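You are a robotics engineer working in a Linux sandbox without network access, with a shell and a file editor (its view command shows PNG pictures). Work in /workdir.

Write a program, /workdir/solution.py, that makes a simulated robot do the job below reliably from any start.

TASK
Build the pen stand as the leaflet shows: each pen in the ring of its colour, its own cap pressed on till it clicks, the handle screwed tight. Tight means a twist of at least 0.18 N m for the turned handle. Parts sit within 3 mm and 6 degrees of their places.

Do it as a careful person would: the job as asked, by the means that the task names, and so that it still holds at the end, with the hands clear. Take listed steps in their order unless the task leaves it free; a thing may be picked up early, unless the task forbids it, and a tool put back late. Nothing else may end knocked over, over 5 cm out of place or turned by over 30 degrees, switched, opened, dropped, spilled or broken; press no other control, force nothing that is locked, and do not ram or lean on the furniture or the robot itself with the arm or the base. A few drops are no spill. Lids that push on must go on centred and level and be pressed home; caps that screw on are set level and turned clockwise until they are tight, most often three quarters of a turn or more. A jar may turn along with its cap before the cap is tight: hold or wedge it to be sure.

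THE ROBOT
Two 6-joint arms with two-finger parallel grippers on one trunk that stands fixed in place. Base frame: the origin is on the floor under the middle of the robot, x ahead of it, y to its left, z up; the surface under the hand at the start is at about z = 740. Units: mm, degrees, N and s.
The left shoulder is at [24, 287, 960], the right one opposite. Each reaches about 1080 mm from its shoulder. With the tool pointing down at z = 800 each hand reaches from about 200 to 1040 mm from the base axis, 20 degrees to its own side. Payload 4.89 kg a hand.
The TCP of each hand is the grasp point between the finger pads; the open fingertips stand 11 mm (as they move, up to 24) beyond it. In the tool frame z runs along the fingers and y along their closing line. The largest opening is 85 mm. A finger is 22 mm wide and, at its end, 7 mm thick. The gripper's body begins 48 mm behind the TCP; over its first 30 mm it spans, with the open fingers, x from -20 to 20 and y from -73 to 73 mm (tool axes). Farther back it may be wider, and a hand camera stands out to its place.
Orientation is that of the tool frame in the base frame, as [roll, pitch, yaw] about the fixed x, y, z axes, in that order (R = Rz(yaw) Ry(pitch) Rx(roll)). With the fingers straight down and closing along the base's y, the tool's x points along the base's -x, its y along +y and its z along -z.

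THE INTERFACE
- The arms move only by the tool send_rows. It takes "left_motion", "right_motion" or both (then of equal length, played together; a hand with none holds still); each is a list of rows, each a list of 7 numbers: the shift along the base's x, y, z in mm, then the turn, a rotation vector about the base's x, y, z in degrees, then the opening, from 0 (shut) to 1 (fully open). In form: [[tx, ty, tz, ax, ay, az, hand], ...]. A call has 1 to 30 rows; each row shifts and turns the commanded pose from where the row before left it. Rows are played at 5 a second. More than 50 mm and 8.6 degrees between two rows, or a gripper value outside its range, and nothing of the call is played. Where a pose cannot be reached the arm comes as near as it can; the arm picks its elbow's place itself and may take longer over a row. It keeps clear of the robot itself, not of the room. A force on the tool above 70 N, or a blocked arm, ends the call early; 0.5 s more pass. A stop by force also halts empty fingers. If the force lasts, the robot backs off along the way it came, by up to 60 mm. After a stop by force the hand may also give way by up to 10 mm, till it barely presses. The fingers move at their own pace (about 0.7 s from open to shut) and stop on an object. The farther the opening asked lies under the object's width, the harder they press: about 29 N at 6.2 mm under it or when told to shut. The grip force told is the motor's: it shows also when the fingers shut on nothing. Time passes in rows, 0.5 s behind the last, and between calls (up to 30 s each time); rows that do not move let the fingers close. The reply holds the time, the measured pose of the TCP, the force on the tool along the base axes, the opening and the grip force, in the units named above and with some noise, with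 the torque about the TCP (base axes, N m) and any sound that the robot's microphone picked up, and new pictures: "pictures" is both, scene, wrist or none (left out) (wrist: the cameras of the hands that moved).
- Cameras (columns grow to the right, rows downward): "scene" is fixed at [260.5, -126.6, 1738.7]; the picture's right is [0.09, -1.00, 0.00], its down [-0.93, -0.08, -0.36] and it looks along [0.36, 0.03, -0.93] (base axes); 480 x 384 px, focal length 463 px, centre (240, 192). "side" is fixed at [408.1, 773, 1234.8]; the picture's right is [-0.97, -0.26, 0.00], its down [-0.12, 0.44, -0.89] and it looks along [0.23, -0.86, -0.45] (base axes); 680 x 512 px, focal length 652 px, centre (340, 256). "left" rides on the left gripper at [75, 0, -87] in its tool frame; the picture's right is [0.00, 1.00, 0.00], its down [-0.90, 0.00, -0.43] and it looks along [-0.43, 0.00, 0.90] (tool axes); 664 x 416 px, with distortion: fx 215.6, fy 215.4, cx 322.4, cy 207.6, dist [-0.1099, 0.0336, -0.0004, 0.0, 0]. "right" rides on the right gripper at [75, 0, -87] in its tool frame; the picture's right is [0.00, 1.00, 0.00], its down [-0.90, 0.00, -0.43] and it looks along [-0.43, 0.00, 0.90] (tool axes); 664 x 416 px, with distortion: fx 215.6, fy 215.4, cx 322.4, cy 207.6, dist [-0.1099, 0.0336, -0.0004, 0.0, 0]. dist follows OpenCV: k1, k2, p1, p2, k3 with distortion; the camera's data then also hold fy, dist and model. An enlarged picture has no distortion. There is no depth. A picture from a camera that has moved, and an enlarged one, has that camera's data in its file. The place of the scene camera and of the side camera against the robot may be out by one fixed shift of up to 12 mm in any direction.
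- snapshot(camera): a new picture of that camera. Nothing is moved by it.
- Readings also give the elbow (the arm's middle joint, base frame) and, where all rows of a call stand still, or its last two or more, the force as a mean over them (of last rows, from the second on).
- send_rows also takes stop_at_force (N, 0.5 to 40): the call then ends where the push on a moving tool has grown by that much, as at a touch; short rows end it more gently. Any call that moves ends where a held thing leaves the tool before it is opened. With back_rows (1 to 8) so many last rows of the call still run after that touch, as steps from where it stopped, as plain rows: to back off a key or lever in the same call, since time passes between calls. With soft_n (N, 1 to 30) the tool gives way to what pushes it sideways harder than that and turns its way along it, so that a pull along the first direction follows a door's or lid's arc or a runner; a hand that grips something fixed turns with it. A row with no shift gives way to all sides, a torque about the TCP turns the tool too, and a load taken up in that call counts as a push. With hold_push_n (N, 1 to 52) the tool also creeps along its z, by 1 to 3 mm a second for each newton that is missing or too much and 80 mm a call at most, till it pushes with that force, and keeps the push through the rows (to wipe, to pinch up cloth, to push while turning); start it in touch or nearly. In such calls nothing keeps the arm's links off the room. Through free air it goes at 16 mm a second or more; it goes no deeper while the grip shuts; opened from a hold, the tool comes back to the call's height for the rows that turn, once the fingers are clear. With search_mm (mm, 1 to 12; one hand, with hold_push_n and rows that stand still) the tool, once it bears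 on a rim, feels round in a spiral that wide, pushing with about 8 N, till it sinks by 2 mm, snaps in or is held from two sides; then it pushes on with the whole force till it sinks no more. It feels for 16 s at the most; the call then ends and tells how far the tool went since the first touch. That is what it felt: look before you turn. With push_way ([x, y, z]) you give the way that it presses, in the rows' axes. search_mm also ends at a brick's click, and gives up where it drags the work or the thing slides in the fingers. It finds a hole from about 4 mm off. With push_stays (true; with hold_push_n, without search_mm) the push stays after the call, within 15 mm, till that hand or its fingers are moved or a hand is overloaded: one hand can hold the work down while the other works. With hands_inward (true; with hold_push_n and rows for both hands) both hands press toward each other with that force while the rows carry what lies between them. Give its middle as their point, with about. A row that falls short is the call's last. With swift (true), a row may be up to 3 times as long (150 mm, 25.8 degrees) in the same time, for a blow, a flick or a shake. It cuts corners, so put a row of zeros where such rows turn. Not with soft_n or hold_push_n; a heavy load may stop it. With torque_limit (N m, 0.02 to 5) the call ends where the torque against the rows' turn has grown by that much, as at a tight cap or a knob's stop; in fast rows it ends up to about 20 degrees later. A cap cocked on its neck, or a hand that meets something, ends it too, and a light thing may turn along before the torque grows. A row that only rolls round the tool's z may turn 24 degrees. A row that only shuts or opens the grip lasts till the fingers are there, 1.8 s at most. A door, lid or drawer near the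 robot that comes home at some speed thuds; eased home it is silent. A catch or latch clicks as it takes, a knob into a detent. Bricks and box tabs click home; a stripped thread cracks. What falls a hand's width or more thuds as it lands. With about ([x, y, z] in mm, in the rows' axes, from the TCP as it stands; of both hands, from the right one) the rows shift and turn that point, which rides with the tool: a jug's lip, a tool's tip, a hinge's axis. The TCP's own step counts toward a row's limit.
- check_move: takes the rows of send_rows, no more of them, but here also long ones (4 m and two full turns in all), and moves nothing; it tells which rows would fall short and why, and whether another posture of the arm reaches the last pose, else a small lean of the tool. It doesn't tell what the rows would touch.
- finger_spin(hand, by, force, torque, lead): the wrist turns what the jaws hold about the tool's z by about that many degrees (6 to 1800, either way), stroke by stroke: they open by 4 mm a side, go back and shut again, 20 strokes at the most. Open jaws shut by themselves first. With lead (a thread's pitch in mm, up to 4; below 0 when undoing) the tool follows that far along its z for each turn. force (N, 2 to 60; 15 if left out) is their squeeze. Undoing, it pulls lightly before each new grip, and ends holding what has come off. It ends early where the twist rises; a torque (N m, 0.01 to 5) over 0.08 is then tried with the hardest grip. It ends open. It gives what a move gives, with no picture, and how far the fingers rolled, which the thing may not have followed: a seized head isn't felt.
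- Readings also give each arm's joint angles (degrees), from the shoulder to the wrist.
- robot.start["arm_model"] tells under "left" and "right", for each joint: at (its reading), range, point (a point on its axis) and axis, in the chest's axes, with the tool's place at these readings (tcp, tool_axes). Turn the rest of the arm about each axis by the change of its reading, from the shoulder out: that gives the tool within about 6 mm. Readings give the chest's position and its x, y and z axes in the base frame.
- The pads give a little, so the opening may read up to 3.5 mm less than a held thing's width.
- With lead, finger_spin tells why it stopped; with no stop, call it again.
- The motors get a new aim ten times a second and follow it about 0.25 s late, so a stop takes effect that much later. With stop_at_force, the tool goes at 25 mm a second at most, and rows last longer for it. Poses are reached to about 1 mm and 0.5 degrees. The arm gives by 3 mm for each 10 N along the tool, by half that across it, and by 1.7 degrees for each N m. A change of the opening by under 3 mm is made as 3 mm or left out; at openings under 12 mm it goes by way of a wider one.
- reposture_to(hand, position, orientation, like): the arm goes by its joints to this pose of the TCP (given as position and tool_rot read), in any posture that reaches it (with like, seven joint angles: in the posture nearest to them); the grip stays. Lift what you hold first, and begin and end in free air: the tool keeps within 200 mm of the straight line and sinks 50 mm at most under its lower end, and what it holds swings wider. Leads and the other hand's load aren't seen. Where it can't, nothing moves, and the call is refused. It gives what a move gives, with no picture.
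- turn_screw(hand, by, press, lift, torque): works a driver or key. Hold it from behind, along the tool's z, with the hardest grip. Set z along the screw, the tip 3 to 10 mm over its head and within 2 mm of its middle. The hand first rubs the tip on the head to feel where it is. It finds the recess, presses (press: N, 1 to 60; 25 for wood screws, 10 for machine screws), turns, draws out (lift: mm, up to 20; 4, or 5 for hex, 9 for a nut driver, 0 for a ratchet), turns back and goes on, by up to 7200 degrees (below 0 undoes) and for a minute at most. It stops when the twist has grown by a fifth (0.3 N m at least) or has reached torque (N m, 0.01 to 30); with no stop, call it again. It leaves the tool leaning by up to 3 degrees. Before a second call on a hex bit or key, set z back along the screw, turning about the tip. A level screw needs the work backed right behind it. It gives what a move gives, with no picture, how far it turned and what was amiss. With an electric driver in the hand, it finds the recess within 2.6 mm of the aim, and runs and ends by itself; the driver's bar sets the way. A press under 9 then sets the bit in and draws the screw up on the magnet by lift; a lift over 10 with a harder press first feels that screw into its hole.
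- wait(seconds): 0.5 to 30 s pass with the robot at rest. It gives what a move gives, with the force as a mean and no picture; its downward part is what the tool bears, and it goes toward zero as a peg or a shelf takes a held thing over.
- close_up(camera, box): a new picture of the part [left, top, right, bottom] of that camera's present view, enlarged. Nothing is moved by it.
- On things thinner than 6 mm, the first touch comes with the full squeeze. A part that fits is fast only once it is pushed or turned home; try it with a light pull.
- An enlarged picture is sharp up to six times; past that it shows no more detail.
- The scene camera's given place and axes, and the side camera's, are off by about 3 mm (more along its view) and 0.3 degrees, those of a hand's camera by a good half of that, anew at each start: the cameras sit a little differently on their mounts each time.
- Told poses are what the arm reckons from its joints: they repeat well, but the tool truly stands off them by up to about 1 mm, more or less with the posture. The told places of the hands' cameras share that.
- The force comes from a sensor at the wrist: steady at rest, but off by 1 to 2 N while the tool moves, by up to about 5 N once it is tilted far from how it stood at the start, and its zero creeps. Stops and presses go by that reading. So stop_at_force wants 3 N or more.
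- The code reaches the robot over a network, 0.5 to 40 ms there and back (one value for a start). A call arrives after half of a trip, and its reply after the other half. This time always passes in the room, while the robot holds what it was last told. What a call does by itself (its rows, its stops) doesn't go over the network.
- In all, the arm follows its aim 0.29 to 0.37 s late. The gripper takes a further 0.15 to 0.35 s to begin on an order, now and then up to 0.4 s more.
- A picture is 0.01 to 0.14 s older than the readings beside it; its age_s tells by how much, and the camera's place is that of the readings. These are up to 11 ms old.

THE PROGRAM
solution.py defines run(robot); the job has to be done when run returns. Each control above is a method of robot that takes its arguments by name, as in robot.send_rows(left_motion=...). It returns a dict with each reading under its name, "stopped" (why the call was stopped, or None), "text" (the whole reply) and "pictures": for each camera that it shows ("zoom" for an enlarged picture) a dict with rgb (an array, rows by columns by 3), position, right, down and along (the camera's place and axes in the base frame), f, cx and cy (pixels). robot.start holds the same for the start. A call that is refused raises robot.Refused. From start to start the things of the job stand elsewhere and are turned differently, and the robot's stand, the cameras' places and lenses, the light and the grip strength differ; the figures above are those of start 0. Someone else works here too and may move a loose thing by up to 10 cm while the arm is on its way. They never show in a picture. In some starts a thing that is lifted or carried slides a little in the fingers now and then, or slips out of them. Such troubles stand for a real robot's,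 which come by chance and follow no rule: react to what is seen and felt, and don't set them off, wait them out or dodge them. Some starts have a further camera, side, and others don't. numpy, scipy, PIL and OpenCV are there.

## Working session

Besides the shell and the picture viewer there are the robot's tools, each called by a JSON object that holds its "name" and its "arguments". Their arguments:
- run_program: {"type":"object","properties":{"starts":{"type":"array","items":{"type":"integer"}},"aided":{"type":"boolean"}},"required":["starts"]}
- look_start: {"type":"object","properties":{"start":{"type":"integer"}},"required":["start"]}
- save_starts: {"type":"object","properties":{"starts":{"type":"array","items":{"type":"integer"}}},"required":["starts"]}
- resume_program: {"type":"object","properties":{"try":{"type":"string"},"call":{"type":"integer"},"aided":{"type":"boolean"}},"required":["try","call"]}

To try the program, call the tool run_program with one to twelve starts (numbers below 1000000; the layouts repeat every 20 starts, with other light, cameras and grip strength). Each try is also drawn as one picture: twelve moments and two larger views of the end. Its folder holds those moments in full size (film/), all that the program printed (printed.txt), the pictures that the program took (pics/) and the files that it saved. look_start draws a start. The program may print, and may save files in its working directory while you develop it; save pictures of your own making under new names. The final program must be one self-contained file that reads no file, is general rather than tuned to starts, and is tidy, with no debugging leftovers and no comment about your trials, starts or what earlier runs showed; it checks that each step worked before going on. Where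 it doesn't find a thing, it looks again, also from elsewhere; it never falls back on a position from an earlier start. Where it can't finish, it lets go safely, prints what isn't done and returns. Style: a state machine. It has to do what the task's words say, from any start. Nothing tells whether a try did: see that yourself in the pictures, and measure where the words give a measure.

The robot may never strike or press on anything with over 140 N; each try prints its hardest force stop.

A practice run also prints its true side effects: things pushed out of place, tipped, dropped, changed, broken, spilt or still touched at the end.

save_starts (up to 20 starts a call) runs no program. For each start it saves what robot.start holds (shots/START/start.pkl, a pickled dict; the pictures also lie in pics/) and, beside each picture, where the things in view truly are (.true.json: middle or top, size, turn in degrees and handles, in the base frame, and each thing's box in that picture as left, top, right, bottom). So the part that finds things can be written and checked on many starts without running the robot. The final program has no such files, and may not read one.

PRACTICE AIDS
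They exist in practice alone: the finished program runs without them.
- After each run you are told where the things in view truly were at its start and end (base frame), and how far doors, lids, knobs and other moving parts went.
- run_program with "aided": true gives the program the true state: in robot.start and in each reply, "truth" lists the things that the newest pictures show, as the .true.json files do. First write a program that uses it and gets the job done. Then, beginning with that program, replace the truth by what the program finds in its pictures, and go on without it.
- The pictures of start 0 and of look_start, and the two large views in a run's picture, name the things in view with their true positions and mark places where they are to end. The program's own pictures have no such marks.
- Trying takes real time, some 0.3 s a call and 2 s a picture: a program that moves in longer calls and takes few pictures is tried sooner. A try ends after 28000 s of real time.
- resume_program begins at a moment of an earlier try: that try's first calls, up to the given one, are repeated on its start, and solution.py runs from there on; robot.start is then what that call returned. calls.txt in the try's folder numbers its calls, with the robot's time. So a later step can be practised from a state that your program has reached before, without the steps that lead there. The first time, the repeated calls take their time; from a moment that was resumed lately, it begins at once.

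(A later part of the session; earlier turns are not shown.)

{"name": "run_program", "arguments": {"starts": [30,31,32,34,35,36], "aided": true}}

```text
start 30: the program ran to its end; ended at 1099 s after 581 calls; force stops 0; side effects: none; picture: runs/028_start30/film.png
truly, at the start (base frame, mm): wooden sleeve middle [740.0, -241.0, 771.0], turned 52.0 degrees; clear guide disc middle [749.0, 393.0, 761.0], turned -30.0 degrees; red paint pen middle [595.0, 239.0, 812.0], turned -90.0 degrees; orange paint pen middle [775.0, 215.0, 812.0], turned -90.0 degrees; yellow paint pen middle [595.0, 380.0, 812.0], turned -90.0 degrees; green paint pen middle [720.0, 215.0, 812.0], turned -90.0 degrees; blue paint pen middle [595.0, 286.0, 812.0], turned -90.0 degrees; purple paint pen middle [595.0, 192.0, 812.0], turned -90.0 degrees; pink paint pen middle [595.0, 333.0, 812.0], turned -90.0 degrees; red pen cap middle [608.0, -178.0, 759.0], turned 85.0 degrees; orange pen cap middle [710.0, -142.0, 759.0], turned -102.0 degrees; yellow pen cap middle [530.0, -199.0, 748.0], turned 11.0 degrees; green pen cap middle [537.0, -299.0, 748.0], turned -126.0 degrees; blue pen cap middle [800.0, -159.0, 759.0], turned -129.0 degrees; purple pen cap middle [621.0, -42.0, 759.0], turned 72.0 degrees; pink pen cap middle [728.0, 249.0, 759.0], turned -109.0 degrees
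truly, at the end (base frame, mm): wooden sleeve middle [649.0, 80.0, 795.0], turned 52.0 degrees; clear guide disc middle [650.0, 80.0, 825.0], turned -37.0 degrees; red paint pen middle [600.0, 80.0, 824.0], turned -41.0 degrees; orange paint pen middle [618.0, 40.0, 824.0], turned -120.0 degrees; yellow paint pen middle [661.0, 32.0, 824.0], turned -31.0 degrees; green paint pen middle [695.0, 59.0, 824.0], turned -93.0 degrees; blue paint pen middle [692.0, 107.0, 835.0], turned 38.0 degrees; purple paint pen middle [661.0, 129.0, 824.0], turned -95.0 degrees; pink paint pen middle [618.0, 119.0, 824.0], turned -60.0 degrees; red pen cap middle [720.0, -189.0, 759.0], turned 85.0 degrees; orange pen cap middle [710.0, -142.0, 759.0], turned -102.0 degrees; yellow pen cap middle [519.0, -207.0, 748.0], turned 10.0 degrees; green pen cap middle [537.0, -299.0, 748.0], turned -126.0 degrees; blue pen cap middle [800.0, -159.0, 759.0], turned -129.0 degrees; purple pen cap middle [621.0, -42.0, 759.0], turned 72.0 degrees; pink pen cap middle [719.0, 270.0, 759.0], turned -107.0 degrees
the sleeve is in its place
the disc is in its place
insert: the left arm was stopped: injected drop
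the red pen is in its place
the orange pen is in its place
the yellow pen is in its place
insert: the left arm was stopped: injected drop
insert: the left arm was stopped: injected drop
insert: the left arm was stopped: injected drop
the pink pen is in its place
the green pen is in its place
plan: the fingers have no room at the blue pen
inspect: the blue pen is not where it was seen
the purple pen is in its place
inspect: the blue pen is not where it was seen
inspect: the blue pen is not where it was seen
inspect: the blue pen is not where it was seen
not done: blue pen, red cap, orange cap, yellow cap, green cap, blue cap, purple cap, pink cap, handle

start 31: the program ran to its end; ended at 1341 s after 696 calls; force stops 0; side effects: none; picture: runs/028_start31/film.png
truly, at the start (base frame, mm): wooden sleeve middle [659.0, -257.0, 771.0], turned -55.0 degrees; clear guide disc middle [777.0, 409.0, 761.0], turned 171.0 degrees; red paint pen middle [595.0, 239.0, 812.0], turned -90.0 degrees; orange paint pen middle [775.0, 215.0, 812.0], turned -90.0 degrees; yellow paint pen middle [595.0, 380.0, 812.0], turned -90.0 degrees; green paint pen middle [720.0, 215.0, 812.0], turned -90.0 degrees; blue paint pen middle [595.0, 286.0, 812.0], turned -90.0 degrees; purple paint pen middle [595.0, 192.0, 812.0], turned -90.0 degrees; pink paint pen middle [595.0, 333.0, 812.0], turned -90.0 degrees; red pen cap middle [500.0, -155.0, 748.0], turned -153.0 degrees; orange pen cap middle [622.0, -143.0, 759.0], turned -54.0 degrees; yellow pen cap middle [557.0, -37.0, 759.0], turned 59.0 degrees; green pen cap middle [613.0, -300.0, 748.0], turned -2.0 degrees; blue pen cap middle [763.0, -226.0, 759.0], turned 97.0 degrees; purple pen cap middle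 [750.0, -86.0, 759.0], turned 142.0 degrees; pink pen cap middle [714.0, -58.0, 759.0], turned 93.0 degrees
truly, at the end (base frame, mm): wooden sleeve middle [650.0, 80.0, 795.0], turned -56.0 degrees; clear guide disc middle [650.0, 80.0, 825.0], turned 166.0 degrees; red paint pen middle [600.0, 81.0, 824.0], turned -44.0 degrees; orange paint pen middle [618.0, 41.0, 824.0], turned -147.0 degrees; yellow paint pen middle [660.0, 31.0, 824.0], turned -152.0 degrees; green paint pen middle [695.0, 57.0, 824.0], turned -91.0 degrees; blue paint pen middle [695.0, 101.0, 824.0], turned -91.0 degrees; purple paint pen middle [663.0, 129.0, 824.0], turned -101.0 degrees; pink paint pen middle [620.0, 119.0, 824.0], turned -78.0 degrees; red pen cap middle [600.0, 81.0, 872.0], turned 143.0 degrees; orange pen cap middle [618.0, 41.0, 872.0], turned 179.0 degrees; yellow pen cap middle [661.0, 31.0, 872.0], turned 178.0 degrees; green pen cap middle [695.0, 57.0, 872.0], turned 178.0 degrees; blue pen cap middle [695.0, 101.0, 872.0], turned -180.0 degrees; purple pen cap middle [663.0, 129.0, 872.0], turned 179.0 degrees; pink pen cap middle [620.0, 119.0, 872.0], turned 170.0 degrees
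the sleeve is in its place
the disc is in its place
insert: the left arm was stopped: injected drop
insert: the left arm was stopped: injected drop
the orange pen is in its place
insert: the left arm was stopped: injected drop
the green pen is in its place
the blue pen is in its place
the purple pen is in its place
the red pen is in its place
the yellow pen is in its place
insert: the left arm was stopped: injected drop
the pink pen is in its place
the red cap is in its place
the orange cap is in its place
the yellow cap is in its place
the green cap is in its place
the blue cap is in its place
the purple cap is in its place
the pink cap is in its place
the handle is in its place
the pen stand is built

start 32: the program ran to its end; ended at 1671 s after 897 calls; force stops 0; side effects: none; picture: runs/028_start32/film.png
truly, at the start (base frame, mm): wooden sleeve middle [464.0, -141.0, 771.0], turned -17.0 degrees; clear guide disc middle [622.0, 360.0, 761.0], turned -8.0 degrees; red paint pen middle [495.0, 239.0, 812.0], turned -90.0 degrees; orange paint pen middle [675.0, 215.0, 812.0], turned -90.0 degrees; yellow paint pen middle [495.0, 380.0, 812.0], turned -90.0 degrees; green paint pen middle [620.0, 215.0, 812.0], turned -90.0 degrees; blue paint pen middle [495.0, 286.0, 812.0], turned -90.0 degrees; purple paint pen middle [495.0, 192.0, 812.0], turned -90.0 degrees; pink paint pen middle [495.0, 333.0, 812.0], turned -90.0 degrees; red pen cap middle [615.0, -165.0, 759.0], turned 157.0 degrees; orange pen cap middle [575.0, -20.0, 759.0], turned 66.0 degrees; yellow pen cap middle [419.0, -74.0, 748.0], turned -46.0 degrees; green pen cap middle [423.0, -198.0, 748.0], turned -177.0 degrees; blue pen cap middle [676.0, -221.0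, 759.0], turned -53.0 degrees; purple pen cap middle [522.0, -170.0, 759.0], turned -115.0 degrees; pink pen cap middle [508.0, -42.0, 759.0], turned 7.0 degrees
truly, at the end (base frame, mm): wooden sleeve middle [549.0, 79.0, 795.0], turned -13.0 degrees; clear guide disc middle [550.0, 80.0, 825.0], turned 15.0 degrees; red paint pen middle [500.0, 77.0, 824.0], turned 127.0 degrees; orange paint pen middle [521.0, 39.0, 824.0], turned -111.0 degrees; yellow paint pen middle [563.0, 31.0, 824.0], turned -40.0 degrees; green paint pen middle [596.0, 59.0, 824.0], turned -78.0 degrees; blue paint pen middle [594.0, 104.0, 824.0], turned -160.0 degrees; purple paint pen middle [559.0, 129.0, 824.0], turned -99.0 degrees; pink paint pen middle [516.0, 118.0, 824.0], turned -56.0 degrees; red pen cap middle [500.0, 77.0, 872.0], turned -177.0 degrees; orange pen cap middle [521.0, 39.0, 872.0], turned -176.0 degrees; yellow pen cap middle [563.0, 31.0, 872.0], turned 18.0 degrees; green pen cap middle [596.0, 59.0, 872.0], turned -178.0 degrees; blue pen cap middle [594.0, 104.0, 872.0], turned 165.0 degrees; purple pen cap middle [559.0, 129.0, 872.0], turned -179.0 degrees; pink pen cap middle [516.0, 118.0, 872.0], turned 173.0 degrees
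insert: the right arm was stopped: injected drop
the sleeve is in its place
the disc is in its place
insert: the left arm was stopped: injected drop
the red pen is in its place
insert: the left arm was stopped: injected drop
insert: the left arm was stopped: injected drop
the yellow pen is in its place
the green pen is in its place
insert: the left arm was stopped: injected drop
the blue pen is in its place
the purple pen is in its place
insert: the left arm was stopped: injected drop
the pink pen is in its place
the orange pen is in its place
the red cap is in its place
the orange cap is in its place
the yellow cap is in its place
the green cap is in its place
hand_over: the right arm was stopped: injected drop
the blue cap is in its place
the purple cap is in its place
insert: the left arm was stopped: injected drop
the pink cap is in its place
the handle is in its place
the pen stand is built

start 34: the program ran to its end; ended at 1790 s after 813 calls; force stops 0; side effects: none; picture: runs/028_start34/film.png
truly, at the start (base frame, mm): wooden sleeve middle [722.0, -232.0, 771.0], turned -81.0 degrees; clear guide disc middle [793.0, 337.0, 761.0], turned 55.0 degrees; red paint pen middle [645.0, 239.0, 812.0], turned -90.0 degrees; orange paint pen middle [825.0, 215.0, 812.0], turned -90.0 degrees; yellow paint pen middle [645.0, 380.0, 812.0], turned -90.0 degrees; green paint pen middle [770.0, 215.0, 812.0], turned -90.0 degrees; blue paint pen middle [645.0, 286.0, 812.0], turned -90.0 degrees; purple paint pen middle [645.0, 192.0, 812.0], turned -90.0 degrees; pink paint pen middle [645.0, 333.0, 812.0], turned -90.0 degrees; red pen cap middle [715.0, 180.0, 759.0], turned -90.0 degrees; orange pen cap middle [533.0, 75.0, 748.0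], turned -32.0 degrees; yellow pen cap middle [809.0, 88.0, 759.0], turned 103.0 degrees; green pen cap middle [640.0, -313.0, 748.0], turned -102.0 degrees; blue pen cap middle [594.0, -171.0, 756.0], turned 78.0 degrees; purple pen cap middle [917.0, -149.0, 748.0], turned -159.0 degrees; pink pen cap middle [568.0, 233.0, 748.0], turned 167.0 degrees
truly, at the end (base frame, mm): wooden sleeve middle [700.0, 80.0, 795.0], turned -79.0 degrees; clear guide disc middle [700.0, 79.0, 825.0], turned 117.0 degrees; red paint pen middle [650.0, 78.0, 824.0], turned -28.0 degrees; orange paint pen middle [669.0, 40.0, 824.0], turned -119.0 degrees; yellow paint pen middle [712.0, 31.0, 824.0], turned -30.0 degrees; green paint pen middle [745.0, 59.0, 824.0], turned -79.0 degrees; blue paint pen middle [744.0, 102.0, 824.0], turned -160.0 degrees; purple paint pen middle [710.0, 129.0, 824.0], turned -93.0 degrees; pink paint pen middle [667.0, 118.0, 824.0], turned -58.0 degrees; red pen cap middle [650.0, 78.0, 872.0], turned -10.0 degrees; orange pen cap middle [669.0, 40.0, 872.0], turned 72.0 degrees; yellow pen cap middle [712.0, 31.0, 872.0], turned -179.0 degrees; green pen cap middle [745.0, 59.0, 872.0], turned -178.0 degrees; blue pen cap middle [744.0, 102.0, 872.0], turned -175.0 degrees; purple pen cap middle [710.0, 129.0, 872.0], turned -178.0 degrees; pink pen cap middle [667.0, 118.0, 872.0], turned -144.0 degrees
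calibrate: the rings of the base cannot be made out
pick: the fingers met something on their way to the red cap
pick: the fingers met something on their way to the red cap
the sleeve is in its place
the disc is in its place
the red pen is in its place
the orange pen is in its place
insert: the left arm was stopped: injected drop
the yellow pen is in its place
the green pen is in its place
insert: the left arm was stopped: injected drop
the blue pen is in its place
insert: the left arm was stopped: injected drop
the pink pen is in its place
the purple pen is in its place
the orange cap is in its place
the yellow cap is in its place
the green cap is in its place
the blue cap is in its place
the purple cap is in its place
the pink cap is in its place
the red cap is in its place
hand_over: the right arm was stopped: injected drop
the handle is in its place
the pen stand is built

start 35: the program ran to its end; ended at 1337 s after 709 calls; force stops 0; side effects: none; picture: runs/028_start35/film.png
truly, at the start (base frame, mm): wooden sleeve middle [530.0, -54.0, 751.0], turned 101.0 degrees; clear guide disc middle [798.0, 408.0, 761.0], turned 26.0 degrees; red paint pen middle [595.0, 239.0, 812.0], turned -90.0 degrees; orange paint pen middle [775.0, 215.0, 812.0], turned -90.0 degrees; yellow paint pen middle [595.0, 380.0, 812.0], turned -90.0 degrees; green paint pen middle [720.0, 215.0, 812.0], turned -90.0 degrees; blue paint pen middle [595.0, 286.0, 812.0], turned -90.0 degrees; purple paint pen middle [595.0, 192.0, 812.0], turned -90.0 degrees; pink paint pen middle [595.0, 333.0, 812.0], turned -90.0 degrees; red pen cap middle [674.0, 226.0, 759.0], turned -78.0 degrees; orange pen cap middle [643.0, -246.0, 759.0], turned -100.0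 degrees; yellow pen cap middle [740.0, -57.0, 759.0], turned 104.0 degrees; green pen cap middle [556.0, -281.0, 754.0], turned 176.0 degrees; blue pen cap middle [705.0, -139.0, 759.0], turned -140.0 degrees; purple pen cap middle [734.0, -256.0, 759.0], turned 109.0 degrees; pink pen cap middle [646.0, 285.0, 759.0], turned -16.0 degrees
truly, at the end (base frame, mm): wooden sleeve middle [650.0, 79.0, 795.0], turned 108.0 degrees; clear guide disc middle [650.0, 79.0, 825.0], turned 13.0 degrees; red paint pen middle [601.0, 79.0, 824.0], turned -30.0 degrees; orange paint pen middle [619.0, 40.0, 824.0], turned -120.0 degrees; yellow paint pen middle [662.0, 31.0, 824.0], turned -29.0 degrees; green paint pen middle [695.0, 58.0, 824.0], turned -80.0 degrees; blue paint pen middle [695.0, 102.0, 824.0], turned -133.0 degrees; purple paint pen middle [661.0, 128.0, 824.0], turned -87.0 degrees; pink paint pen middle [619.0, 118.0, 824.0], turned -72.0 degrees; red pen cap middle [601.0, 79.0, 872.0], turned 1.0 degrees; orange pen cap middle [619.0, 40.0, 872.0], turned 179.0 degrees; yellow pen cap middle [662.0, 31.0, 872.0], turned 178.0 degrees; green pen cap middle [695.0, 58.0, 872.0], turned -35.0 degrees; blue pen cap middle [695.0, 102.0, 872.0], turned -179.0 degrees; purple pen cap middle [661.0, 128.0, 872.0], turned -179.0 degrees; pink pen cap middle [619.0, 118.0, 872.0], turned 1.0 degrees
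the sleeve is in its place
the disc is in its place
the red pen is in its place
the orange pen is in its place
the yellow pen is in its place
the green pen is in its place
insert: the left arm was stopped: injected drop
the blue pen is in its place
insert: the left arm was stopped: injected drop
insert: the left arm was stopped: injected drop
the pink pen is in its place
the purple pen is in its place
the red cap is in its place
the orange cap is in its place
the yellow cap is in its place
insert: the left arm was stopped: injected drop
the green cap is in its place
the blue cap is in its place
the purple cap is in its place
the pink cap is in its place
the handle is in its place
the pen stand is built

start 36: the program ran to its end; ended at 1360 s after 715 calls; force stops 0; side effects: none; picture: runs/028_start36/film.png
truly, at the start (base frame, mm): wooden sleeve middle [592.0, -85.0, 771.0], turned -153.0 degrees; clear guide disc middle [750.0, 344.0, 761.0], turned -3.0 degrees; red paint pen middle [545.0, 189.0, 812.0], turned -90.0 degrees; orange paint pen middle [725.0, 165.0, 812.0], turned -90.0 degrees; yellow paint pen middle [545.0, 330.0, 812.0], turned -90.0 degrees; green paint pen middle [670.0, 165.0, 812.0], turned -90.0 degrees; blue paint pen middle [545.0, 236.0, 812.0], turned -90.0 degrees; purple paint pen middle [545.0, 142.0, 812.0], turned -90.0 degrees; pink paint pen middle [545.0, 283.0, 812.0], turned -90.0 degrees; red pen cap middle [604.0, -219.0, 760.0], turned 38.0 degrees; orange pen cap middle [505.0, -120.0, 759.0], turned 42.0 degrees; yellow pen cap middle [687.0, -81.0, 759.0], turned 109.0 degrees; green pen cap middle [474.0, -264.0, 748.0], turned -69.0 degrees; blue pen cap middle [498.0, -193.0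, 757.0], turned -85.0 degrees; purple pen cap middle [676.0, -284.0, 759.0], turned 125.0 degrees; pink pen cap middle [434.0, 19.0, 748.0], turned 173.0 degrees
truly, at the end (base frame, mm): wooden sleeve middle [600.0, 30.0, 795.0], turned -153.0 degrees; clear guide disc middle [600.0, 30.0, 825.0], turned 12.0 degrees; red paint pen middle [550.0, 30.0, 824.0], turned -5.0 degrees; orange paint pen middle [569.0, -9.0, 824.0], turned -91.0 degrees; yellow paint pen middle [611.0, -19.0, 824.0], turned -30.0 degrees; green paint pen middle [645.0, 7.0, 824.0], turned -80.0 degrees; blue paint pen middle [646.0, 51.0, 824.0], turned 131.0 degrees; purple paint pen middle [612.0, 78.0, 824.0], turned -101.0 degrees; pink paint pen middle [570.0, 70.0, 824.0], turned -60.0 degrees; red pen cap middle [550.0, 30.0, 872.0], turned 162.0 degrees; orange pen cap middle [569.0, -9.0, 872.0], turned 179.0 degrees; yellow pen cap middle [611.0, -19.0, 872.0], turned 178.0 degrees; green pen cap middle [645.0, 7.0, 872.0], turned -178.0 degrees; blue pen cap middle [646.0, 51.0, 872.0], turned -180.0 degrees; purple pen cap middle [612.0, 78.0, 872.0], turned 148.0 degrees; pink pen cap middle [570.0, 70.0, 872.0], turned 140.0 degrees
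the sleeve is in its place
the disc is in its place
insert: the left arm was stopped: injected drop
the red pen is in its place
insert: the left arm was stopped: injected drop
the orange pen is in its place
the yellow pen is in its place
the green pen is in its place
insert: the left arm was stopped: injected drop
the blue pen is in its place
the purple pen is in its place
the pink pen is in its place
the red cap is in its place
the orange cap is in its place
the yellow cap is in its place
the green cap is in its place
the blue cap is in its place
the purple cap is in its place
insert: the left arm was stopped: injected drop
the pink cap is in its place
the handle is in its place
the pen stand is built
```

```bash
cd /workdir; ls; ls runs | tail -12; wc -l src/*.py; python dev/odd.py '028*' | head -120
```

```text
dev
pics
runs
shots
solution.py
src
start0
v
027_start21
027_start25
027_start26
027_start27
027_start28
027_start29
028_start30
028_start31
028_start32
028_start34
028_start35
028_start36
   119 src/10_head.py
   116 src/20_camera.py
    54 src/25_colour.py
    39 src/28_hand.py
   218 src/30_arm.py
   125 src/40_stand.py
   428 src/45_part.py
   437 src/50_scene.py
   373 src/60_plan.py
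   530 src/70_job.py
  2439 total
== 028_start30
insert red pen #133 | HEARD  thud
   .. | DROP red pen [-55.2,119.7,172.7]
   .. | TROUBLE the left arm was stopped: injected drop
insert green pen #235 | HEARD  thud
   .. | DROP green pen [44.9,-22.4,148.7]
   .. | TROUBLE the left arm was stopped: injected drop
survey #245 | study True 4 err [13.3,-50.5,-26.4] 73deg
   .. | study False 4 err [9.2,-36.9,-12.0] 69deg
   .. | study True 4 err [1.2,1.1,-13.7] 17deg
   .. | study False 4 err [2.4,-12.4,0.5] 85deg
   .. | study False 4 err [-5.7,18.4,9.1] 59deg
   .. | study False 4 err [5.8,-28.5,-5.7] 67deg
   .. | study False 4 err [7.6,-27.4,-23.5] 44deg
   .. | study False 4 err [5.5,-19.0,-6.8] 38deg
   .. | study True 4 err [16.8,-48.4,-42.9] 41deg
pick pink cap SHIFT #271 | shift [-0.5,0.9,0.0] cost 5.4 open 54.6 tilt 1
insert blue pen #292 | HEARD  thud
   .. | DROP blue pen [45.4,21.8,112.3]
   .. | TROUBLE the left arm was stopped: injected drop
survey #302 | study True 4 err [10.3,-42.0,-16.7] 72deg
   .. | study True 4 err [0.2,0.3,-3.6] 17deg
   .. | study True 4 err [8.7,-35.8,-15.5] 66deg
   .. | study False 4 err [5.0,-25.0,-4.2] 64deg
   .. | study False 4 err [-10.7,37.9,7.5] 68deg
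   .. | study False 4 err [4.5,22.2,-4.8] 78deg
   .. | study False 4 err [5.1,-17.9,-6.4] 38deg
   .. | study False 4 err [10.5,-35.5,-27.6] 41deg
   .. | study True 4 err [10.8,36.6,-17.4] 65deg
   .. | study True 4 err [1.8,-11.3,-1.2] 77deg
   .. | study False 4 err [4.3,24.8,-3.0] 64deg
   .. | study True 4 err [0.5,0.3,-4.2] 22deg
   .. | study True 4 err [5.4,16.6,-9.3] 44deg
   .. | study True 4 err [14.4,41.4,-26.5] 39deg
   .. | study True 4 err [1.2,-13.8,0.5] 59deg
   .. | study True 4 err [5.4,14.6,-12.8] 47deg
   .. | study True 4 err [3.1,4.6,-11.2] 22deg
insert purple pen #333 | DROP purple pen [11.4,48.9,149.3]
   .. | TROUBLE the left arm was stopped: injected drop
survey #343 | study False 4 err [9.4,-39.4,-12.2] 70deg
   .. | study False 4 err [11.1,-42.2,-23.1] 64deg
   .. | study True 4 err [0.4,-0.8,-4.9] 18deg
   .. | study False 4 err [3.5,-21.7,-0.7] 61deg
   .. | study False 4 err [-2.9,8.8,1.2] 116deg
   .. | study True 4 err [10.0,-34.9,-28.5] 40deg
   .. | study False 4 err [4.0,-16.0,-3.1] 36deg
   .. | study False 4 err [-1.6,39.7,-19.5] 115deg
   .. | study False 4 err [13.9,-44.3,-40.4] 42deg
   .. | study False 4 err [4.1,-15.9,-3.8] 36deg
   .. | study True 4 err [13.3,39.2,-22.1] 66deg
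   .. | study False 3 err [5.2,15.2,-12.2] 46deg
   .. | study True 4 err [-0.6,-3.0,1.1] 29deg
   .. | study True 4 err [11.8,33.1,-30.4] 45deg
   .. | study False 3 err [5.1,13.9,-14.1] 48deg
   .. | study True 4 err [14.1,39.9,-26.4] 40deg
   .. | study True 4 err [-1.3,3.7,-13.8] 31deg
   .. | study False 4 err [7.2,-50.2,-21.9] 121deg
   .. | study True 4 err [14.8,47.5,-28.4] 76deg
   .. | study False 4 err [-0.2,0.8,2.8] 111deg
   .. | study True 4 err [-0.8,-4.2,7.1] 158deg
   .. | study False 4 err [18.9,47.4,-17.6] 108deg
   .. | study True 4 err [9.0,37.1,-30.9] 57deg
   .. | study True 4 err [9.4,41.3,-39.8] 56deg
inspect blue pen #407 | TROUBLE the fingers have no room at the blue pen
survey #415 | study False 2 err [5.0,18.8,-6.2] 42deg
   .. | study True 4 err [10.7,41.2,-27.0] 41deg
   .. | study False 3 err [5.0,23.3,-3.4] 134deg
   .. | study True 3 err [-0.5,6.2,9.6] 21deg
   .. | study True 4 err [10.0,42.9,-20.2] 72deg
   .. | study True 4 err [7.7,32.1,-22.2] 50deg
   .. | study True 4 err [8.0,35.4,-25.3] 51deg
   .. | study False 4 err [1.4,-11.6,-13.2] 132deg
   .. | study False 4 err [4.3,-38.8,-23.4] 137deg
   .. | update missing | blue pen:err [5.0,18.8,-6.2] 42deg
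inspect blue pen #437 | study True 2 err [5.0,18.8,-6.2] 42deg
   .. | study False 2 err [5.0,18.8,-6.2] 42deg
   .. | study True 3 err [5.0,18.8,-6.2] 42deg
   .. | study False 3 err [5.0,18.8,-6.2] 42deg
   .. | study True 4 err [5.0,18.8,-6.2] 42deg
   .. | study True 4 err [-19.4,49.1,-40.0] 56deg
   .. | study True 3 err [-6.9,14.3,-4.5] 16deg
   .. | study True 4 err [-20.5,37.8,-29.6] 30deg
   .. | study True 4 err [-17.3,43.0,-54.0] 44deg
   .. | study False 4 err [5.0,18.8,-6.2] 42deg
   .. | TROUBLE the blue pen is not where it was seen
survey #448 | study True 4 err [10.2,34.0,-31.0] 44deg
   .. | study False 2 err [3.8,16.3,-0.3] 40deg
   .. | study True 4 err [1.1,-2.1,-7.1] 32deg
   .. | study True 3 err [-4.1,-5.7,18.4] 46deg
   .. | study True 3 err [2.2,7.6,-4.8] 22deg
   .. | study False 2 err [7.4,25.5,-9.7] 40deg
   .. | study True 4 err [-0.7,-1.7,-8.1] 13deg
   .. | study False 4 err [2.6,-16.6,-1.5] 71deg
   .. | study True 4 err [10.1,42.7,-19.8] 66deg
   .. | study False 4 err [16.6,52.9,-19.7] 104deg
   .. | study False 4 err [3.7,-23.5,-1.7] 65deg
   .. | study True 4 err [0.4,-3.5,1.6] 102deg
   .. | study True 4 err [6.9,35.5,-26.9] 53deg
   .. | update missing | blue pen:err [2.6,-5.3,-11.0] 16deg
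inspect blue pen #490 | study False 2 err [32.2,31.3,-24.4] 51deg
   .. | study False 2 err [2.6,-5.3,-11.0] 16deg
   .. | study False 3 err [50.1,47.4,-45.1] 128deg
   .. | study False 3 err [2.6,-5.3,-11.0] 16deg
   .. | study True 4 err [34.0,31.4,-31.2] 51deg
   .. | study False 4 err [2.6,-5.3,-11.0] 16deg
   .. | TROUBLE the blue pen is not where it was seen
survey #501 | study False 4 err [10.0,32.2,-14.6] 64deg
   .. | study True 4 err [10.3,40.0,-27.7] 38deg
   .. | study True 3 err [4.4,16.9,-1.5] 41deg
   .. | study False 3 err [-6.2,-11.8,22.1] 45deg
   .. | study True 3 err [0.8,5.8,1.6] 24deg
   .. | study False 2 err [8.0,26.3,-11.0] 40deg
   .. | study True 2 err [1.4,-13.6,-4.1] 129deg
   .. | update missing | blue pen:err [2.3,-4.8,-11.0] 16deg
inspect blue pen #523 | study False 2 err [53.0,53.7,-55.2] 130deg
   .. | study False 2 err [2.3,-4.8,-11.0] 16deg
   .. | study False 3 err [30.1,30.0,-22.7] 51deg
   .. | study False 3 err [2.3,-4.8,-11.0] 16deg
   .. | study False 4 err [30.1,30.8,-23.2] 52deg
   .. | study False 4 err [2.3,-4.8,-11.0] 16degTraceback (most recent call last):
  File "/workdir/dev/odd.py", line 38, in <module>
    else: out(t)
          ~~~^^^
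  File "/workdir/dev/odd.py", line 6, in out
    print((head.split(' r')[0].rsplit(' t',1)[0] if 0 else ' '.join(head.split()[:-2])) if shown is not head else '   ..','|',t[:170]); shown=head
    ~~~~~^^^^^^^^^^^^^^^^^^^^^^^^^^^^^^^^^^^^^^^^^^^^^^^^^^^^^^^^^^^^^^^^^^^^^^^^^^^^^^^^^^^^^^^^^^^^^^^^^^^^^^^^^^^^^^^^^^^^^^^^^^^^^
BrokenPipeError: [Errno 32] Broken pipe
```

```bash
cd /workdir; cat src/10_head.py src/20_camera.py src/25_colour.py src/28_hand.py
```

```text
"""Builds the pen stand: sleeve, clear disc, seven pens, their caps and the handle.

The job is a state machine (class Job). Everything is found with the cameras: the
rings of the base calibrate both hand cameras, and the parts are fitted as solids of
revolution to their outlines. Parts that lie are passed from one hand to the other,
which leaves them along the fingers, ready to be set down from above.
Units are mm, degrees, N and N m.
"""
import collections
import contextlib
import copy
import functools
import itertools

import cv2
import numpy as np
from scipy.optimize import least_squares, linear_sum_assignment

X, Y, UP = np.eye(3)

# The kit. Levels count from the top face of the base.
BASE_RADIUS = 73.0
RING_CIRCLE = 50.0
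RING_RADIUS = 17.0
RING_STEP = 360.0 / 7
ROD_TOP = 72.0
DISC_TOP = 44.0
NIB_TOP = 109.0
TRAY_LEVEL = -25.0
TABLE_LEVEL = -36.0
TABLE_HEIGHT = 740.0
TABLE_HALF = (402.0, 670.0)
WORK_HALF = (345.0, 600.0)  # how far from the base parts are looked for

# The tray that the kit comes on, about its own middle: pegs (x, y, radius, height),
# racks (x, y, half depth, half width, height) and the sockets in them.
TRAY_HALF = (125.0, 340.0)
TRAY_PEGS = ([(-15, y, 5.7, 10) for y in (-130, -185, -240, -295)]
             + [(-85, y, 5.7, 10) for y in (-185, -240, -295)]
             + [(-85, -125, 2.7, 13), (70, -200, 2.7, 13)])
TRAY_RACKS = [(-85, 206, 17.5, 112, 23), (67.5, 135, 46, 17.5, 23)]
TRAY_SOCKETS = [(-85, 112 + 47 * n) for n in range(5)] + [(40, 135), (95, 135)]
LEAFLET_WIDTH = 420.0
LEAFLET_HEIGHT = 275.0
LEAFLET_LEAN = 26.0

FULL_WIDTH = 85.0
WRIST_ROOM = 80.0  # how far the middles of the wrist's joints keep from a wall


class Trouble(Exception):
    """A step did not work out; it may be tried again."""


# ------------------------------------------------------------------ geometry

def unit(v):
    v = np.asarray(v, float)
    return v / np.maximum(np.linalg.norm(v, axis=-1, keepdims=True), 1e-12)


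def length(v):
    return float(np.linalg.norm(v))


def turn(vector):
    """The rotation matrix of a rotation vector in degrees."""
    return cv2.Rodrigues(np.radians(np.asarray(vector, float)))[0]


def turn_of(matrix):
    """The rotation vector of a matrix, in degrees."""
    return np.degrees(cv2.Rodrigues(np.ascontiguousarray(matrix, float))[0].ravel())


def angle(a, b):
    return float(np.degrees(np.arctan2(length(np.cross(a, b)), np.dot(a, b))))


def align(a, b):
    """The rotation vector that takes direction a to direction b the shortest way."""
    return unit(np.cross(a, b)) * angle(a, b)


def wrap(value, period=360.0):
    return (value + period / 2) % period - period / 2


def heading(degrees):
    """Level unit vectors with these bearings."""
    a = np.radians(degrees)
    return np.stack([np.cos(a), np.sin(a), 0 * a], -1)


def bearing(v):
    return float(np.degrees(np.arctan2(v[1], v[0])))


def frame(z, x):
    """Axes with the given z, and with x as near to the given one as can be."""
    z = unit(z)
    x = unit(np.asarray(x, float) - z * np.dot(x, z))
    return np.column_stack([x, np.cross(z, x), z])


def across(axis):
    """Two unit vectors square to an axis."""
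    axes = frame(axis, UP if abs(axis[2]) < 0.8 else X)
    return axes[:, 0], axes[:, 1]


def downward(yaw=0.0):
    """Fingers straight down; at yaw 0 the camera is on the robot's side."""
    return turn(UP * yaw) @ np.diag([-1.0, 1.0, -1.0])


def lean_and_yaw(axes):
    lean = align(-UP, axes[:, 2])
    return lean, bearing(-turn(-lean) @ axes[:, 0])


# ------------------------------------------------------------------ cameras

class View:
    """A picture with the camera that took it."""

    def __init__(self, picture, eye):
        self.eye = eye
        self.rgb = np.asarray(picture["rgb"], np.uint8)
        self.size = np.array(self.rgb.shape[1::-1])
        self.focal = np.array([picture["f"], picture.get("fy", picture["f"])], float)
        self.centre = np.array([picture["cx"], picture["cy"]], float) - 0.5
        self.dist = np.array(picture.get("dist", np.zeros(5)), float)
        self.told_place = np.array(picture["position"], float)
        self.told_axes = frame(picture["along"], picture["right"])
        self.smooth = cv2.GaussianBlur(np.float32(self.rgb), (0, 0), 0.7)
        self.tones = None
        self.masks = {}
        self.doubt = 0.4  # by how many mm all of the picture may be off
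        self.open = np.ones(self.rgb.shape[:2], np.uint8)
        self.correct()

    def correct(self):
        """Applies what is known about the errors of the camera's mount and of its arm."""
        self.place = self.told_place + self.told_axes @ self.eye.mount[:3] + self.eye.offset
        self.axes = self.told_axes @ turn(self.eye.mount[3:])

    def project(self, points):
        q = (np.asarray(points, float) - self.place) @ self.axes
        n = q[..., :2] / np.maximum(q[..., 2:], 1.0)
        if self.dist.any():
            k1, k2, p1, p2, k3 = self.dist
            x, y = n[..., 0], n[..., 1]
            r2 = np.minimum(x * x + y * y, 9.0)
            gain = 1 + r2 * (k1 + r2 * (k2 + r2 * k3))
            n = np.stack([x * gain + 2 * p1 * x * y + p2 * (r2 + 2 * x * x),
                          y * gain + p1 * (r2 + 2 * y * y) + 2 * p2 * x * y], -1)
        return np.clip(n * self.focal + self.centre, -9000, 9000)

    def rays(self, pixels):
        matrix = np.array([[self.focal[0], 0, self.centre[0]],
                           [0, self.focal[1], self.centre[1]], [0, 0, 1]])
        pixels = np.asarray(pixels, float).reshape(-1, 1, 2)
        n = cv2.undistortPointsIter(pixels, matrix, self.dist, None, None, (3, 30, 1e-9))
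        return unit(np.column_stack([n[:, 0], np.ones(len(n))]) @ self.axes.T)

    def on_level(self, pixels, z):
        rays = self.rays(pixels)
        return self.place + rays * ((z - self.place[2]) / np.minimum(rays[:, 2:], -0.05))

    def scale(self, points):
        """About how many pixels a millimetre spans at these points."""
        points = np.asarray(points, float)
        side = unit(np.cross(points - self.place, self.axes[:, 1]))
        rise = unit(np.cross(points - self.place, side))
        here = self.project(points)
        return np.sqrt(np.linalg.norm(self.project(points + side) - here, axis=-1)
                       * np.linalg.norm(self.project(points + rise) - here, axis=-1)) + 1e-6

    def mask(self, colour):
        """How surely each pixel has the colour."""
        if self.tones is None:
            self.tones = balanced_tones(self.smooth, self.eye.gains)
        if colour not in self.masks:
            self.masks[colour] = likeness(self.tones, colour)
        return self.masks[colour]

    def hull(self, points):
        """The outline of a convex thing in the picture; empty if it is behind the camera."""
        points = points[(points - self.place) @ self.axes[:, 2] > 15]
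        if len(points) < 3:
            return np.zeros((0, 2), np.float32)
        return cv2.convexHull(np.float32(self.project(points)))[:, 0]

    def fill(self, image, points, value):
        """Paints the outline of a convex thing into an image of this view."""
        hull = self.hull(points)
        if len(hull):
            cv2.fillConvexPoly(image, np.int32(np.rint(hull)), value)

    def leave_out_hand(self, place, axes, width):
        for piece in hand_pieces(int(round(width)))[:5]:
            self.fill(self.open, place + piece @ axes.T, 0)
        self.open[:2] = self.open[-2:] = self.open[:, :2] = self.open[:, -2:] = 0

    def without(self, outlines):
        """The open part of the picture, but for some convex things."""
        image = self.open.copy()
        for points in outlines:
            self.fill(image, points, 0)
        return image

    def shows(self, pixels):
        """Which pixels are in the picture and not behind the camera's own hand."""
        inside = np.all((pixels >= 0) & (pixels <= self.size - 1), axis=-1)
        return inside & (sample(self.open, pixels) > 0)


def sample(image, pixels):
    """The image's values at pixels, an array of any shape that ends in (column, row)."""
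    shape = pixels.shape[:-1]
    flat = pixels.reshape(-1, 2).astype(np.float32)
    count = len(flat)
    flat = np.pad(flat, ((0, -count % 512 if count else 512), (0, 0))).reshape(-1, 512, 2)
    values = cv2.remap(image, flat, None, cv2.INTER_LINEAR, borderMode=cv2.BORDER_REPLICATE)
    return values.reshape((-1,) + image.shape[2:])[:count].reshape(shape + image.shape[2:])


class Eye:
    """A camera, with the corrections and the colours that were learnt for it."""

    def __init__(self):
        self.mount = np.zeros(6)
        self.offset = np.zeros(3)
        self.gains = np.ones(3)


# ------------------------------------------------------------------ colours

# The rings in white light; a camera's white balance is learnt from them.
RING_RGB = {"red": (165, 59, 56), "orange": (187, 90, 43), "yellow": (197, 154, 40),
            "green": (75, 133, 62), "blue": (66, 85, 149), "purple": (104, 66, 122),
            "pink": (195, 113, 128)}
COLOURS = list(RING_RGB)

# Ranges of hue, saturation and brightness, as balanced_tones measures them.
TONES = {"red": ((18, 37), (0.30, 2), (8, 999)),
         "orange": ((38, 59), (0.33, 2), (18, 999)),
         "yellow": ((63, 92), (0.26, 2), (18, 999)),
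         "green": ((120, 178), (0.12, 2), (8, 999)),
         "blue": ((234, 278), (0.14, 2), (8, 999)),
         "purple": ((292, 348), (0.11, 2), (8, 999)),
         "pink": ((-12, 27), (0.11, 0.31), (30, 999)),
         "brown": ((22, 53.5), (0.09, 0.38), (10, 142)),
         "wood": ((45, 75), (0.08, 0.3), (50, 999))}


def tint_of(rgb):
    rgb = np.asarray(rgb, np.float32) + 2
    return rgb / rgb.sum(-1, keepdims=True)


def balanced_tones(rgb, gains):
    """Hue, saturation and brightness after white balance."""
    rgb = np.asarray(rgb, np.float32) / np.float32(gains)
    red, green, blue = np.moveaxis(tint_of(rgb), -1, 0)
    u, w = red - green, (red + green) / 2 - blue
    return np.degrees(np.arctan2(w, u)), np.hypot(u, w), rgb.mean(-1)


def likeness(tones, colour):
    """From 0 to 1: how surely these tones have the colour."""
    hue, saturation, brightness = tones
    hues, saturations, brightnesses = TONES[colour]
    if colour == "brown":
        # The darker it is, the less red a brown need be to stand out from the pale woods.
        hue = hue + np.maximum(brightness - 80, -36) / 12
    margins = [(hues[1] - hues[0]) / 2 - np.abs(wrap(hue - np.float32(np.mean(hues)))),
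               np.minimum(saturation - saturations[0], saturations[1] - saturation) * 80,
               np.minimum(brightness - brightnesses[0], brightnesses[1] - brightness) / 5]
    return np.clip(np.min(margins, axis=0) / 5 + 0.5, 0, 1).astype(np.float32)


def name_rings(rgb):
    """The colour of each ring, and the camera's gains, from the rings' values in a picture."""
    known = np.log(list(RING_RGB.values()))
    gains = np.exp(np.mean(np.log(rgb + 1.0) - known, axis=0))
    misfit = np.linalg.norm(tint_of(rgb / gains)[:, None] - tint_of(np.exp(known)), axis=-1)
    return [COLOURS[i] for i in linear_sum_assignment(misfit)[1]], gains


# ------------------------------------------------------------------ the gripper

def tip_reach(width):
    """How far the fingertips stand beyond the TCP at an opening."""
    return float(np.sqrt(57.5 ** 2 - (width / 2 - 5.7) ** 2) - 33)


def block(*ranges, step):
    lines = [np.linspace(low, high, int(np.ceil((high - low) / step)) + 1) for low, high in ranges]
    return np.array(list(itertools.product(*lines)), float)


@functools.lru_cache(maxsize=None)
def hand_pieces(width):
    """Points in the tool's axes: both pads, both linkages and the palm, then all the rest."""
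    tip, inner = tip_reach(width), width / 2
    pad = block((-11, 11), (inner, inner + 7.5), (tip - 36, tip), step=3.8)
    link = []
    for z in np.arange(tip - 36, -92, -6):
        outer = np.interp(-z, [36 - tip, 49 - tip, 66, 88], [inner + 8.5, inner + 32, 70, 73])
        half = 14.5 if z > tip - 41 else 19.5
        link.append(block((-half, half), (min(inner, 70 + z), outer), (z, z), step=7))
    link = np.vstack(link)
    palm = block((-20, 20), (-30, 30), (-90, -50), step=14)
    rims = [radius * heading(np.arange(0, 360, 12)) + UP * z for radius, z in
            ((25, -92), (38, -96), (38, -120), (45, -150), (60, -180), (60, -230), (60, -280))]
    camera = block((-54, 100), (-16, 16), (-122, -88), step=11)
    return pad, pad * [1, -1, 1], link, link * [1, -1, 1], palm, np.vstack([*rims, camera])


def hand_points(width):
    return np.vstack(hand_pieces(int(round(width))))


def fingertips(width):
    tip = block((-11, 11), (width / 2, width / 2 + 7.5), (tip_reach(width),) * 2, step=1)
    return np.vstack([tip, tip * [1, -1, 1]])
```

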